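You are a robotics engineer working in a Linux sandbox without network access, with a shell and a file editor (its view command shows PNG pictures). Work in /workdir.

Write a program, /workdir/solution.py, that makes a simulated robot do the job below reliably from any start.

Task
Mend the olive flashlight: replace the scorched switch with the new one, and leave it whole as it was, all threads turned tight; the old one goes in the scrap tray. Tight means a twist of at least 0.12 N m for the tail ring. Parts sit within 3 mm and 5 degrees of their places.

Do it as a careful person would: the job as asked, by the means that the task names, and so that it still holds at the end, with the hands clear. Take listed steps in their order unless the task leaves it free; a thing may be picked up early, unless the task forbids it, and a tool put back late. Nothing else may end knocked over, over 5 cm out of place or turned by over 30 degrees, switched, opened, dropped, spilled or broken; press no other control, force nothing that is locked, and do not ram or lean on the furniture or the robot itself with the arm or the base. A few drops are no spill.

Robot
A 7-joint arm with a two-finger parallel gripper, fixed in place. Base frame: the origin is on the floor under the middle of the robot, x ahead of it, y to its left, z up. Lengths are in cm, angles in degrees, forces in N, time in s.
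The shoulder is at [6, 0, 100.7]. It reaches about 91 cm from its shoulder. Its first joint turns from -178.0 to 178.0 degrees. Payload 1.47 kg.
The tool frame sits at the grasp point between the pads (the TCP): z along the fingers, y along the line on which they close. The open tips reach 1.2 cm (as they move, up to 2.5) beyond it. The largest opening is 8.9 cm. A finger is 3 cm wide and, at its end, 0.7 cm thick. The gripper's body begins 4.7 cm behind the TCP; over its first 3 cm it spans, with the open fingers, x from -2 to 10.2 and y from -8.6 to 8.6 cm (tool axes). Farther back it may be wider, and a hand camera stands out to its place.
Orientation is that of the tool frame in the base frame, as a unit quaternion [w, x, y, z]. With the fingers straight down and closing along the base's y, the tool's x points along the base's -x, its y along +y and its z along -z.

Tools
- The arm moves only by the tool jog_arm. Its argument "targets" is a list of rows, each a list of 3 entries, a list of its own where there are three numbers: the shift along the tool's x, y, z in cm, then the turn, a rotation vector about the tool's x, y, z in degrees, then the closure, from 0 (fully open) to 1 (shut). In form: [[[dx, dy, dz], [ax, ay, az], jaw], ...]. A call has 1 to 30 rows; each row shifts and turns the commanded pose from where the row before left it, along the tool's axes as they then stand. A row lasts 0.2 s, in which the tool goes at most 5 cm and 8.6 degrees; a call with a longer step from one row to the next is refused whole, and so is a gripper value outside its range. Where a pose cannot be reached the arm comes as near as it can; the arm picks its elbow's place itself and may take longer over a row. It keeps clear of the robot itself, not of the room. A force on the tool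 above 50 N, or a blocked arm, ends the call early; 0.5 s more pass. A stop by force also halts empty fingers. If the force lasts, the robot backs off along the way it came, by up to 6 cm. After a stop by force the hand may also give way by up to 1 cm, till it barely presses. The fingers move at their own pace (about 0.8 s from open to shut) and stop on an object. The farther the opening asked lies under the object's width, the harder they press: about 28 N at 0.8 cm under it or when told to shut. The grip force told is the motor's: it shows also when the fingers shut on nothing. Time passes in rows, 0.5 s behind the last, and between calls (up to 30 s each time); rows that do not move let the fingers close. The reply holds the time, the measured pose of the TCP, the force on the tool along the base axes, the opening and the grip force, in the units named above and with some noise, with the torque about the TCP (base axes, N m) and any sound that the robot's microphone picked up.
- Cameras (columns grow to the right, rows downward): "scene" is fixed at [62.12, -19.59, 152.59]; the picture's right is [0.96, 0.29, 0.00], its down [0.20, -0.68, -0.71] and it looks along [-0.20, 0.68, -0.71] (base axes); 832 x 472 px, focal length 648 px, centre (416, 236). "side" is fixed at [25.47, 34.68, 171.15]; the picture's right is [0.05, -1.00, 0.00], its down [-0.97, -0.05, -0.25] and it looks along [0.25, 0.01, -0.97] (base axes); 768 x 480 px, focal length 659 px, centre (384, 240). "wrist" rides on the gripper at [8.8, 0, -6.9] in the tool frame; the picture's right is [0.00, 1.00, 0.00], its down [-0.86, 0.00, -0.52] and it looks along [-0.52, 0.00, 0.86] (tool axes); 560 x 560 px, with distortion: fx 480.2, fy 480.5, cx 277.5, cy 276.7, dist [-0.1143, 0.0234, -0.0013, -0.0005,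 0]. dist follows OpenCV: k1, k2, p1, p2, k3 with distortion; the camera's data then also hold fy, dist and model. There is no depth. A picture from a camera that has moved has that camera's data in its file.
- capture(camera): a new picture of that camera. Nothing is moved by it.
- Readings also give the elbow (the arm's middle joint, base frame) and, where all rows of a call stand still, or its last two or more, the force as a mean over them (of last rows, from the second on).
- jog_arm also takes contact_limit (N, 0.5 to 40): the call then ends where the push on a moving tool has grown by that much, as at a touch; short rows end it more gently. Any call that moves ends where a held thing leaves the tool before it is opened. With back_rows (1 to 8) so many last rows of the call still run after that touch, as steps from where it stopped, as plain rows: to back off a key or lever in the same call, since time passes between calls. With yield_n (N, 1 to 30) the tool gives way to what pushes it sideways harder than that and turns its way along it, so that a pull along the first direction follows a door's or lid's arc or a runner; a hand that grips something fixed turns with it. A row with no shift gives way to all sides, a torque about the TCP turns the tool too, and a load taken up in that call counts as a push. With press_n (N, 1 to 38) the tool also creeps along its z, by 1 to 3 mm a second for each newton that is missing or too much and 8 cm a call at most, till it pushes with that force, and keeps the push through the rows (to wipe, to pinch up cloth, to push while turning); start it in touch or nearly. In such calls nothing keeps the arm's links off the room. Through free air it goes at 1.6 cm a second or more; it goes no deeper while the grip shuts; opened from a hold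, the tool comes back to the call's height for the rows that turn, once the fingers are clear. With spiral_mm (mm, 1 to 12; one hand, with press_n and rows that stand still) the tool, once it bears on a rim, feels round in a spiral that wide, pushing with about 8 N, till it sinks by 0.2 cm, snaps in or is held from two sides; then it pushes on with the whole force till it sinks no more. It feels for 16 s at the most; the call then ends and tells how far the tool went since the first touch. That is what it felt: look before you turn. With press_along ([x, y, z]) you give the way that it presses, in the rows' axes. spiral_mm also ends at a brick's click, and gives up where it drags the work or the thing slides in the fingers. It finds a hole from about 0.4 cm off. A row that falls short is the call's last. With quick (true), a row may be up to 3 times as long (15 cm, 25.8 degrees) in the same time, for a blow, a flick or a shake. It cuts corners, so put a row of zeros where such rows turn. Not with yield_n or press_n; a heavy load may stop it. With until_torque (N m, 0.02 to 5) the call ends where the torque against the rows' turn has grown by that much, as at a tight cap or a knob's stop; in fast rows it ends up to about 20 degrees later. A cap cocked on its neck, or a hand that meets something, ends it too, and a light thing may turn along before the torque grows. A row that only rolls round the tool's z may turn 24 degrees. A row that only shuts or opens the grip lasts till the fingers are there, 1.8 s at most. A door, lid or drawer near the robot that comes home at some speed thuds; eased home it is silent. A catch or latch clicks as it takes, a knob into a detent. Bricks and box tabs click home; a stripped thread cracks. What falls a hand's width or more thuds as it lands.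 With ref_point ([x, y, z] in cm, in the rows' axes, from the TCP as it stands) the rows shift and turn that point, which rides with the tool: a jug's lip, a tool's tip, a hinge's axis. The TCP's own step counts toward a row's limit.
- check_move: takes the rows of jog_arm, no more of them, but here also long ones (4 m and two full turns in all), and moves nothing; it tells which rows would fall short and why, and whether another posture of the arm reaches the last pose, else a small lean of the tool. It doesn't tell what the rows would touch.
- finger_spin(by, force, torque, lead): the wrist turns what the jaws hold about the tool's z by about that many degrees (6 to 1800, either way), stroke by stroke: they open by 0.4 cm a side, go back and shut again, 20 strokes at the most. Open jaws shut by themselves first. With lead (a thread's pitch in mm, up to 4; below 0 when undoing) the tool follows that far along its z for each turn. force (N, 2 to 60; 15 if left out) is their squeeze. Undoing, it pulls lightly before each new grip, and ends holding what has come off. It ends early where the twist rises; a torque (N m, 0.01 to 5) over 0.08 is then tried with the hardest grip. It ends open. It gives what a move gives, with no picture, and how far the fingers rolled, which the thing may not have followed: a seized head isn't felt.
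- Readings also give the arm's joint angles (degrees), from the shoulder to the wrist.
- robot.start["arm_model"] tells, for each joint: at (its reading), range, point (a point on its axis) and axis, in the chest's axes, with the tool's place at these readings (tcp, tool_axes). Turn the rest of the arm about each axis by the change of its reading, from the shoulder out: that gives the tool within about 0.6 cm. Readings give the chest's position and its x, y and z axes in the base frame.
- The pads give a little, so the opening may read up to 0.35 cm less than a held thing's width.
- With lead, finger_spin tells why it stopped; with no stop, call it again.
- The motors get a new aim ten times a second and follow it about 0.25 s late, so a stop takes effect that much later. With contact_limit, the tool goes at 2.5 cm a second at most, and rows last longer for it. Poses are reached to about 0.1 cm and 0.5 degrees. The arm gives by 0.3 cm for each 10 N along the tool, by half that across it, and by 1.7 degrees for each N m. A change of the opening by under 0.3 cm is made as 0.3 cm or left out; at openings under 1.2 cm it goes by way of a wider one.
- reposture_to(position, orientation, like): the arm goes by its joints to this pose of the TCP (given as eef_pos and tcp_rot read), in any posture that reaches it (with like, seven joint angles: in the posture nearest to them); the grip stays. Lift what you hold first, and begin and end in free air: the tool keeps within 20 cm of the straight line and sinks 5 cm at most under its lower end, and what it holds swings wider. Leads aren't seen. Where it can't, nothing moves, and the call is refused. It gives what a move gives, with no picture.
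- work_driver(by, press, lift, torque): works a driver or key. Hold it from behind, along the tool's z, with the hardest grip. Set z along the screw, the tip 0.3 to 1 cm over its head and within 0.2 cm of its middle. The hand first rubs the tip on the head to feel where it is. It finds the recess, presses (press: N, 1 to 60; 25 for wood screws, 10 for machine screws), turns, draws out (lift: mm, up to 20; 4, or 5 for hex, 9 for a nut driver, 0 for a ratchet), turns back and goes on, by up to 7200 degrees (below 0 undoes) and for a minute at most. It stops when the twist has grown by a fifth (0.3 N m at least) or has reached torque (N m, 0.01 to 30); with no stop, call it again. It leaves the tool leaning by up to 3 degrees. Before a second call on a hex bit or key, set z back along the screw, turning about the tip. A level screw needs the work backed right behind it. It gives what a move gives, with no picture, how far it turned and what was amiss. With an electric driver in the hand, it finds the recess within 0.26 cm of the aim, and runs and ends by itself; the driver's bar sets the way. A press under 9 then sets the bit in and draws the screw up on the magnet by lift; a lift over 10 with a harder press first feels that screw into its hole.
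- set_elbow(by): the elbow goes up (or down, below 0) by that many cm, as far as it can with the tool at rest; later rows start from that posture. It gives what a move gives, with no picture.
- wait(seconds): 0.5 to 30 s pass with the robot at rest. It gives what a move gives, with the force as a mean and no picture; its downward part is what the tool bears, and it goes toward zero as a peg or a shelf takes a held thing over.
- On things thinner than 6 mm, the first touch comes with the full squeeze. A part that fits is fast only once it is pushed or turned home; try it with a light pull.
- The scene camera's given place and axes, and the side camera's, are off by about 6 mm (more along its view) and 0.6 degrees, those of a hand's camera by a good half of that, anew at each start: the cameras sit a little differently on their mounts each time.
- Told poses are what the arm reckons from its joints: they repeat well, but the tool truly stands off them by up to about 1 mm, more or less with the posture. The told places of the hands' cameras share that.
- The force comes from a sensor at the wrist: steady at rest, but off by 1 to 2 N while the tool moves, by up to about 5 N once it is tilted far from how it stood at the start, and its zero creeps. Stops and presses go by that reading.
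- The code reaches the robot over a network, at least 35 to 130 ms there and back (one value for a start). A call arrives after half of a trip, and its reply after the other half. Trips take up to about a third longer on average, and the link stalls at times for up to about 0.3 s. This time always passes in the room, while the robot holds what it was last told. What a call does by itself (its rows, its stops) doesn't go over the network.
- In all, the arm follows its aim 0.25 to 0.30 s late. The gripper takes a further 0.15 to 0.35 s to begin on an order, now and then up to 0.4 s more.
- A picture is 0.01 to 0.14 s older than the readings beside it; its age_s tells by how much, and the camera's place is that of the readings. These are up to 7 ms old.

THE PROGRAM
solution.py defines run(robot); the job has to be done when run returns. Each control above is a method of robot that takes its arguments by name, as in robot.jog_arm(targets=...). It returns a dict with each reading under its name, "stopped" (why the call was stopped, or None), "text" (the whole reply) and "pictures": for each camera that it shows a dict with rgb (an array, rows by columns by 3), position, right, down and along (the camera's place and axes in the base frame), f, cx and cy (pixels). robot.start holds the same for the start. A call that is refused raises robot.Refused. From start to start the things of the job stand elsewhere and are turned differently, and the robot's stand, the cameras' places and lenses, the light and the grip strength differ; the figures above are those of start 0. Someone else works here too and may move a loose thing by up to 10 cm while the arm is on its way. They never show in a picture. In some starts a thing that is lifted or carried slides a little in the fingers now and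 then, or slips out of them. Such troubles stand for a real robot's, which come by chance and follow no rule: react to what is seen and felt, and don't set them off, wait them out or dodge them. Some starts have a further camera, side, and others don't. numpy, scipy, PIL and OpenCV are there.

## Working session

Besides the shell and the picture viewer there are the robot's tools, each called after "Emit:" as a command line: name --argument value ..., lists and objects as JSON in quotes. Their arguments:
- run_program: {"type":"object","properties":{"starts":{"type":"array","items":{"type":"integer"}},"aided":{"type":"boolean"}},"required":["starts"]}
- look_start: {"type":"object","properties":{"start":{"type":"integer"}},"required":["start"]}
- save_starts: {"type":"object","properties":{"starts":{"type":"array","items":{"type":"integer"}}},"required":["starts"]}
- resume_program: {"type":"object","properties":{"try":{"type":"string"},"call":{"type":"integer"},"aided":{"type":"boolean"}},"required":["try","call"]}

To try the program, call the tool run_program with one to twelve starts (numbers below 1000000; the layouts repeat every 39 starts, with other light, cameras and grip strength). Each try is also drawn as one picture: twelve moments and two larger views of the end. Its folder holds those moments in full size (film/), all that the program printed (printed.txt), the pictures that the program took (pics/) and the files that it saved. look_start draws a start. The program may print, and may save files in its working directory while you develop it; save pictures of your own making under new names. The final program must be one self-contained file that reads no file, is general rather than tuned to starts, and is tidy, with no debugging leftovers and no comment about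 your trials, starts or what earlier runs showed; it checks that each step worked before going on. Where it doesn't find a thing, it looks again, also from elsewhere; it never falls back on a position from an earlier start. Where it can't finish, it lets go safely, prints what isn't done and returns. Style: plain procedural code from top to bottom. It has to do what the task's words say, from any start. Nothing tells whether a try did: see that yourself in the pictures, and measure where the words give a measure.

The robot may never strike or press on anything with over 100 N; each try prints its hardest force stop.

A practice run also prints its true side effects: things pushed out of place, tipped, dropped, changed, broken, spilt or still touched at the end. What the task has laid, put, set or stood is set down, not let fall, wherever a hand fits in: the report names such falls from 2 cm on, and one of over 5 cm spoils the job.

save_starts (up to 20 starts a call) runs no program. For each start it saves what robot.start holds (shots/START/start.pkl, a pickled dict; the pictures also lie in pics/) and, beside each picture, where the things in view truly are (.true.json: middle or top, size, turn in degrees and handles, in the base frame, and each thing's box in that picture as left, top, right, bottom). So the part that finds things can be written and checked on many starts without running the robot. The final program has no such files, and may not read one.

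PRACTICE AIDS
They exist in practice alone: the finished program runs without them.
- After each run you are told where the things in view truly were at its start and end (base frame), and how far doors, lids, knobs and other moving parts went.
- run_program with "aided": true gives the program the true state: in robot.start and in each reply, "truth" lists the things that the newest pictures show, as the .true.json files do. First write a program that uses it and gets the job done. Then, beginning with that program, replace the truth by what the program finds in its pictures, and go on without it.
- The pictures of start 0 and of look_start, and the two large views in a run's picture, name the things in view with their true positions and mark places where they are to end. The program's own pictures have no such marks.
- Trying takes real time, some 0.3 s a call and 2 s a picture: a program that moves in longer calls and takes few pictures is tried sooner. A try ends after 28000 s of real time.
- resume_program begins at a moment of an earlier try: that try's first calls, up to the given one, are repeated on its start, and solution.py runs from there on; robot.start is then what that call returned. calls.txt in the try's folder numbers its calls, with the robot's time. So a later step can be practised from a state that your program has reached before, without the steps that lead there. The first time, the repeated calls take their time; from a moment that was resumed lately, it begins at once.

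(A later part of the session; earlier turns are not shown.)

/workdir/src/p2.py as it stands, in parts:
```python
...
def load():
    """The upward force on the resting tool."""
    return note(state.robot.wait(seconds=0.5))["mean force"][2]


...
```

View /workdir/runs/044_start245/film.png

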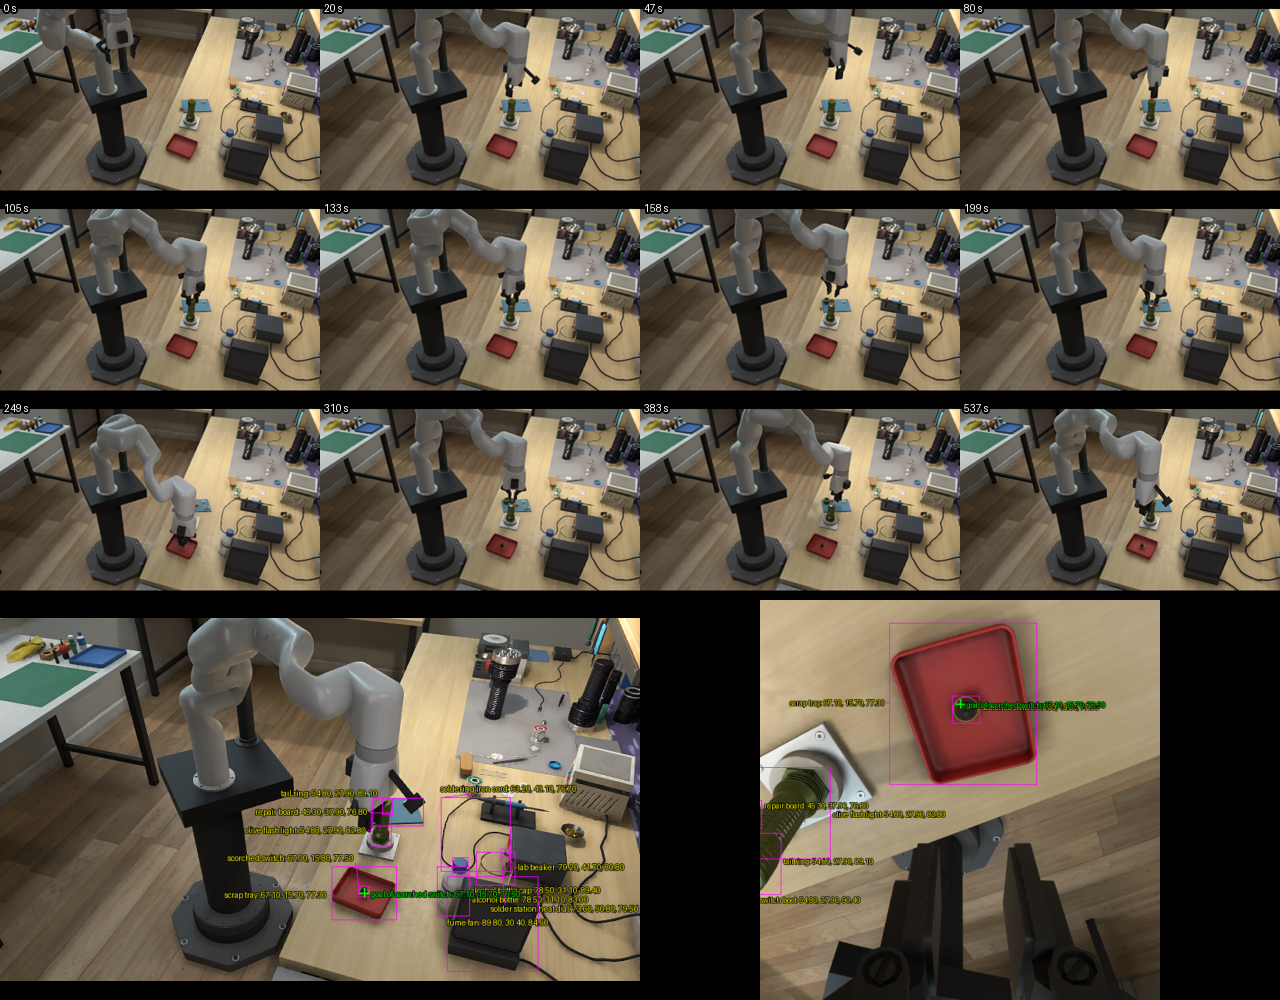

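View /workdir/runs/044_start237/film.png

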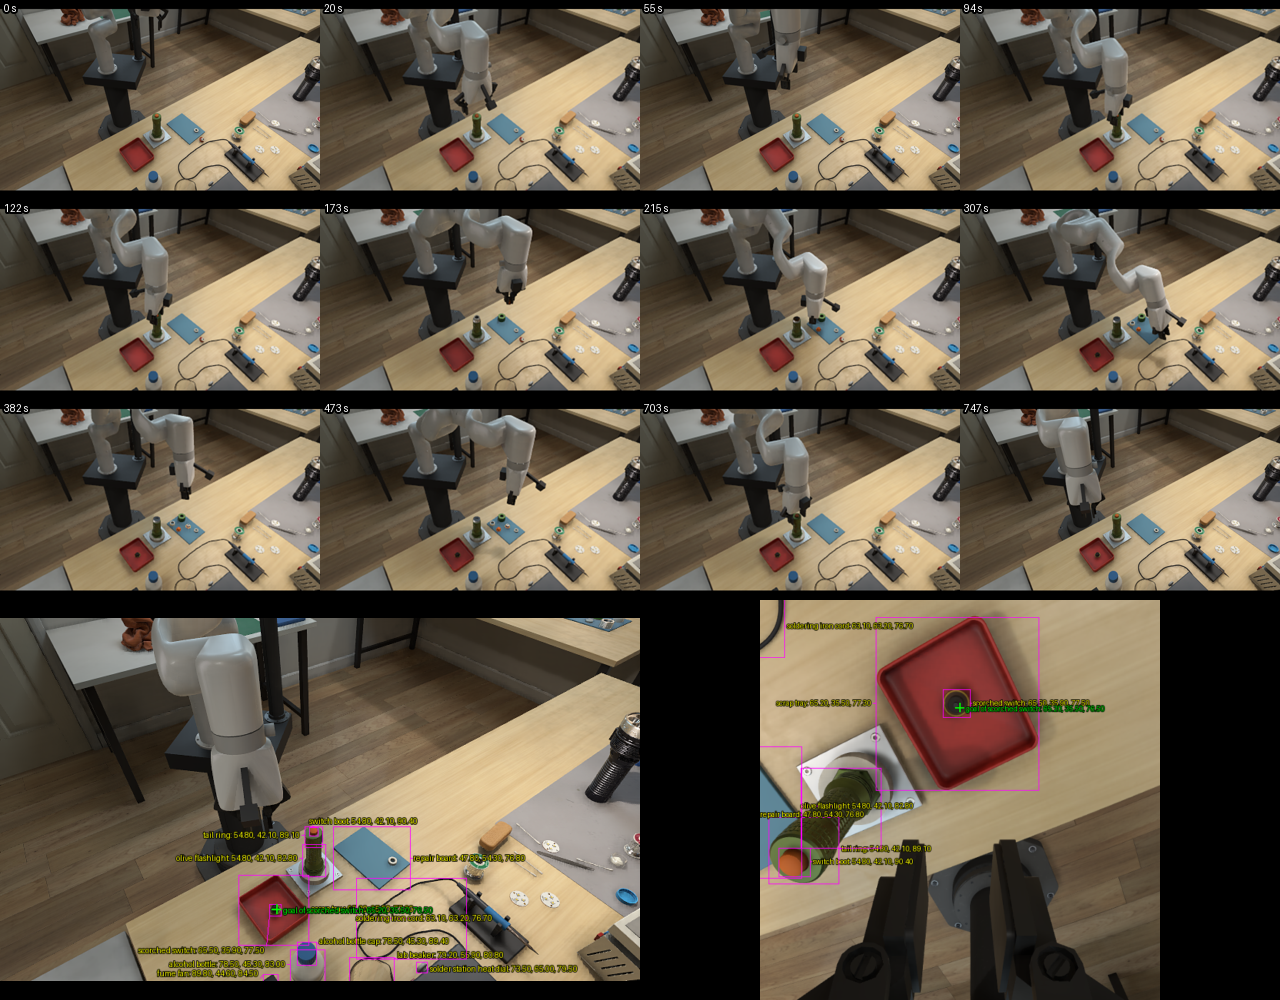

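```bash
cd /workdir && ls runs/044_start245/pics | head -8; cat runs/044_start245/pics/$(ls runs/044_start245/pics | grep 'wrist.json' | sed -n 5p) | head -c 700; echo; cat > dev/final_sheet.py <<'E'
import sys,glob,json,cv2,numpy as np
NECK={235:(58.3,24.4),236:(51.3,31.5),237:(54.8,42.1),238:(54.8,35.0),239:(51.2,45.6),240:(54.8,42.1),241:(58.3,24.4),242:(65.4,31.5),243:(51.2,45.6),244:(65.4,31.5),245:(54.8,27.9),246:(51.3,45.6)}
rows=[]; S=100; N=15
for s,n in NECK.items():
    crops=[]
    for j in sorted(glob.glob(f'/workdir/runs/044_start{s}/pics/*wrist.json')):
        c=json.load(open(j)); c=c.get('camera',c)
        eye=np.array(c['position']); A=np.column_stack([c['right'],c['down'],c['along']]); p=(np.array([*n,89.3])-eye)@A
        if not(7.5<np.hypot(*(eye[:2]-n))<10 and 102<eye[2]<104.5 and abs(p[0])<1): continue
        u=p[:2]/p[2]*c['f']+(c['cx'],c['cy']); R=2.4*c['f']/p[2]; k=S/(2*R)
        im=cv2.imread(j[:-5]+'.png'); crops.append(cv2.warpAffine(im,np.array([[k,0,S/2-k*u[0]],[0,k,S/2-k*u[1]]]),(S,S),flags=cv2.INTER_AREA))
    crops=crops[-N:]; crops=[np.zeros((S,S,3),'u1')]*(N-len(crops))+crops
    row=np.hstack(crops); cv2.putText(row,str(s),(2,14),0,0.5,(0,255,255),2); rows.append(row)
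cv2.imwrite('/workdir/dev/s.jpg',np.vstack(rows),[1,92])
E
python3 dev/final_sheet.py
```

```text
000_scene.json
000_scene.png
000_side.json
000_side.png
000_wrist.json
000_wrist.png
002_scene.json
002_scene.png
{"position": [47.41, 32.65, 104.08], "right": [0.502, 0.8649, -0.0026], "down": [0.7419, -0.429, 0.5153], "along": [0.4446, -0.2606, -0.8571], "f": 480.2, "cx": 277.5, "cy": 276.7, "fy": 480.5, "dist": [-0.1143, 0.0234, -0.0013, -0.0005, 0], "model": "radial", "age_s": 0.103}
```

View /workdir/dev/s.jpg

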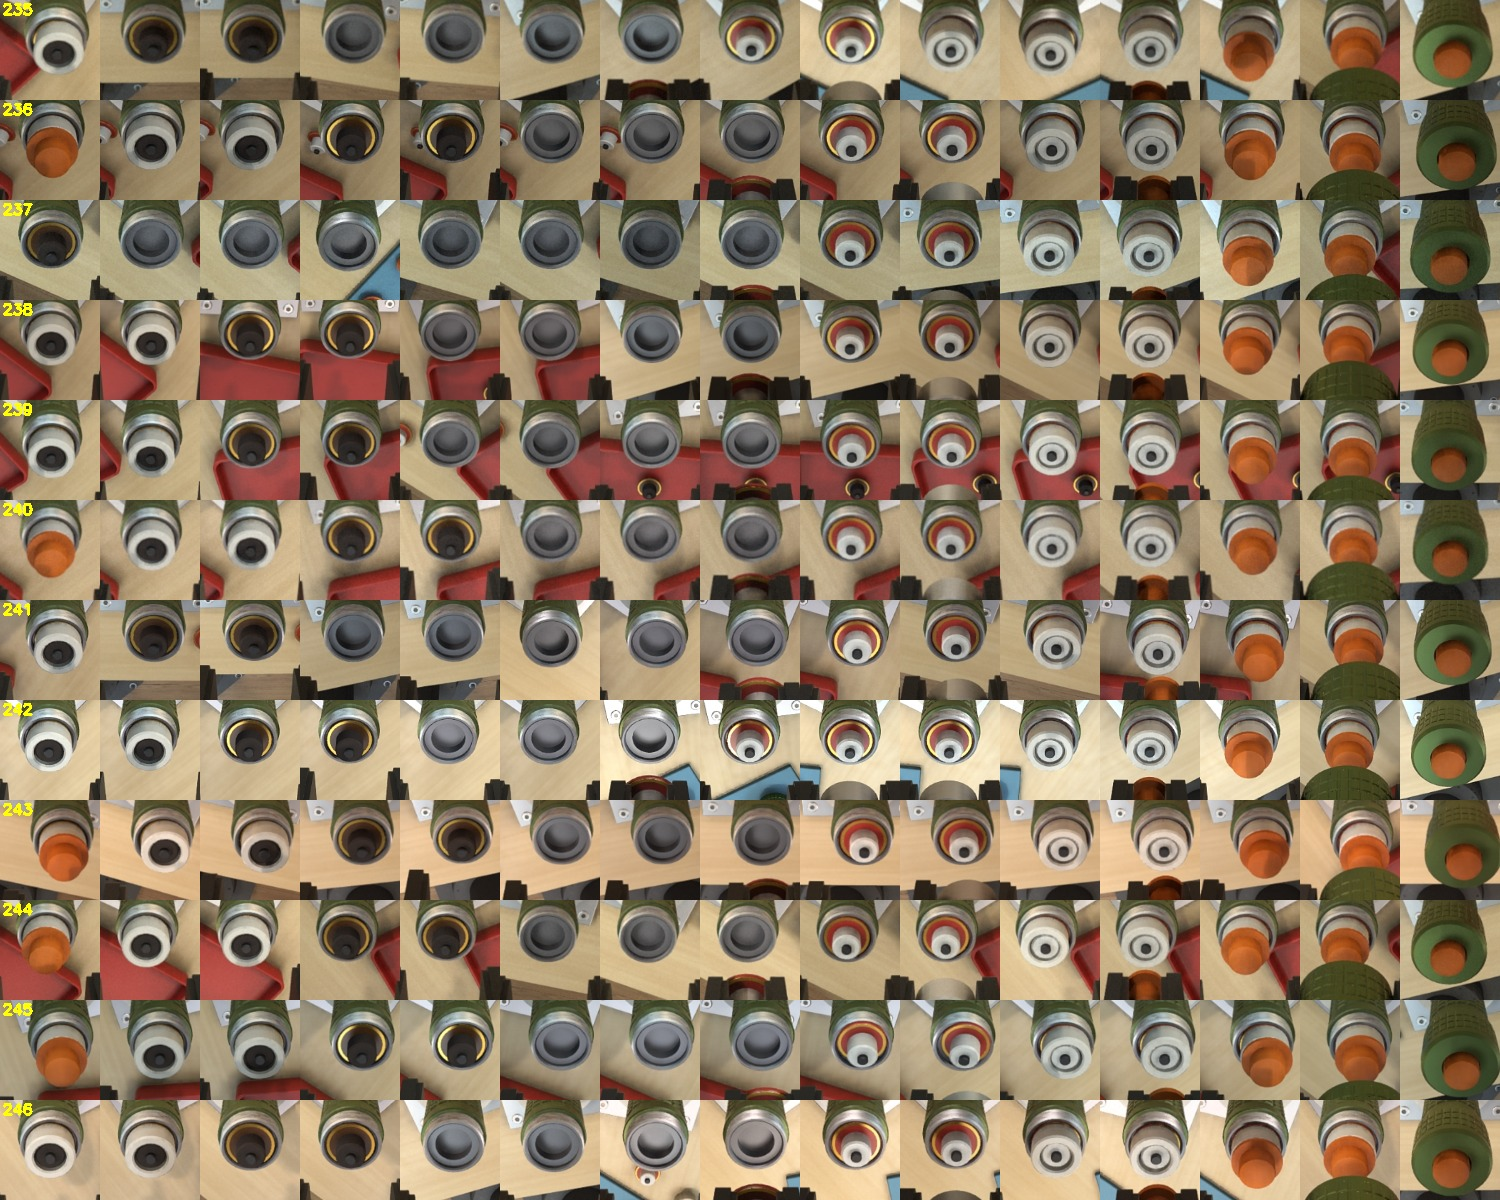

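```bash
cd /workdir && cat > dev/final2.py <<'E'
import glob,json,cv2,numpy as np,os
def strip(s,idx):
    F=sorted(glob.glob(f'/workdir/runs/044_start{s}/pics/*wrist.png')); out=[]
    for i in idx:
        im=cv2.resize(cv2.imread(F[i]),(250,250),interpolation=cv2.INTER_AREA); cv2.putText(im,f'{s} {os.path.basename(F[i])[:3]}',(2,14),0,0.5,(0,255,255),2); out.append(im)
    return np.hstack(out)
cv2.imwrite('/workdir/dev/s.jpg',np.vstack([strip(243,range(10,16)),strip(243,range(-8,-2)),strip(241,range(24,30)),strip(241,range(30,36))]),[1,90])
E
python3 dev/final2.py
```

```text
(no output)
```

View /workdir/dev/s.jpg

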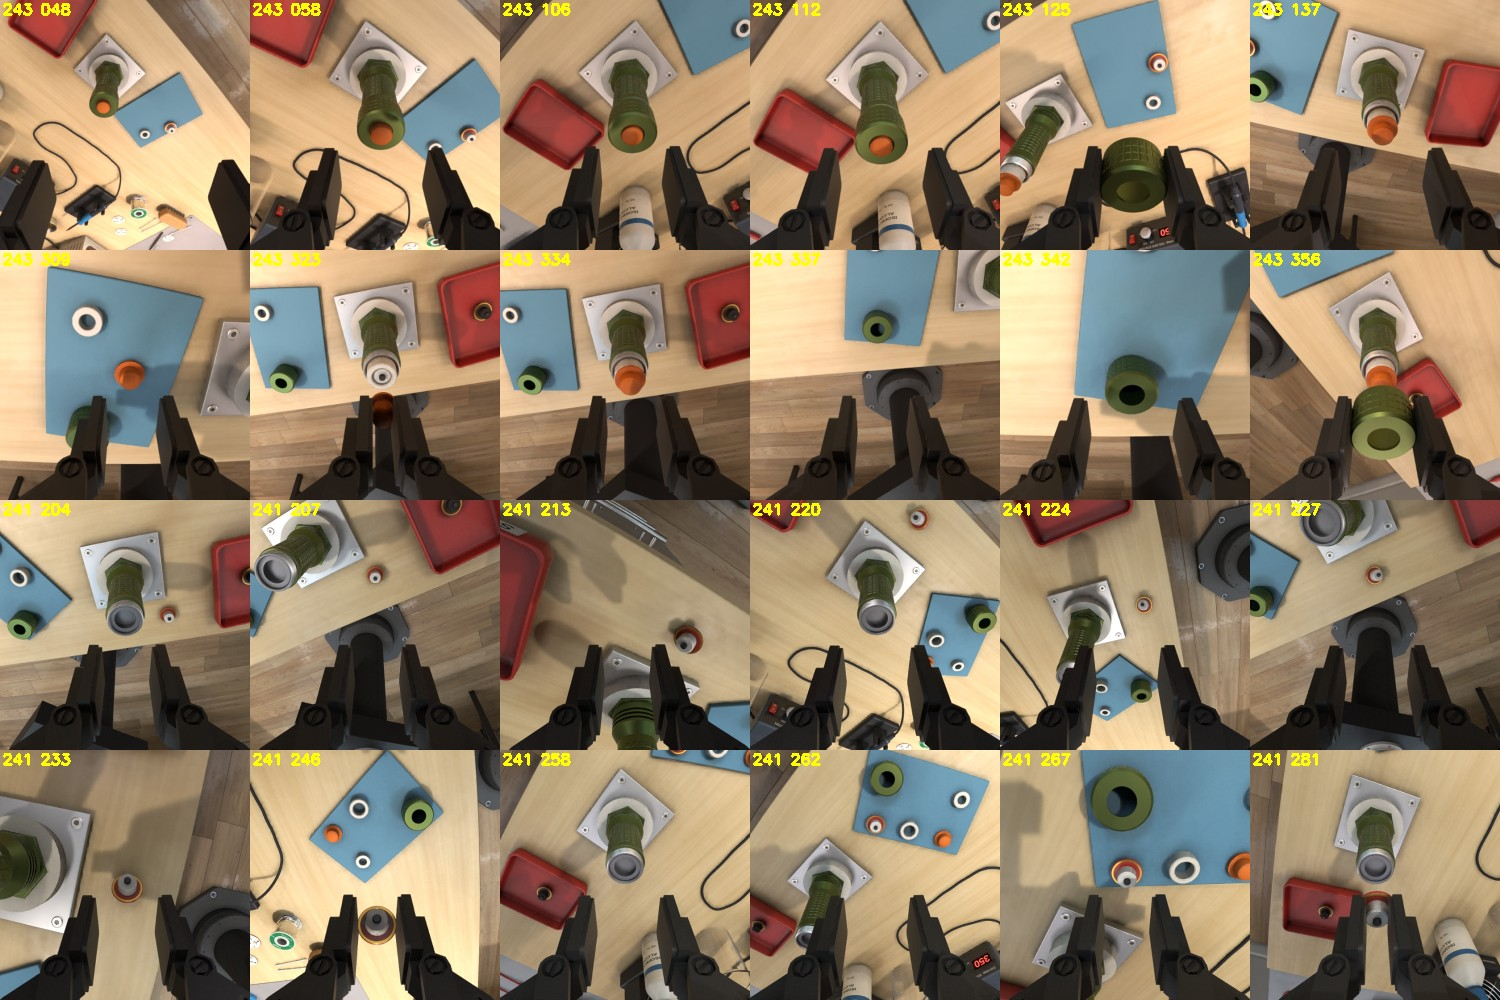

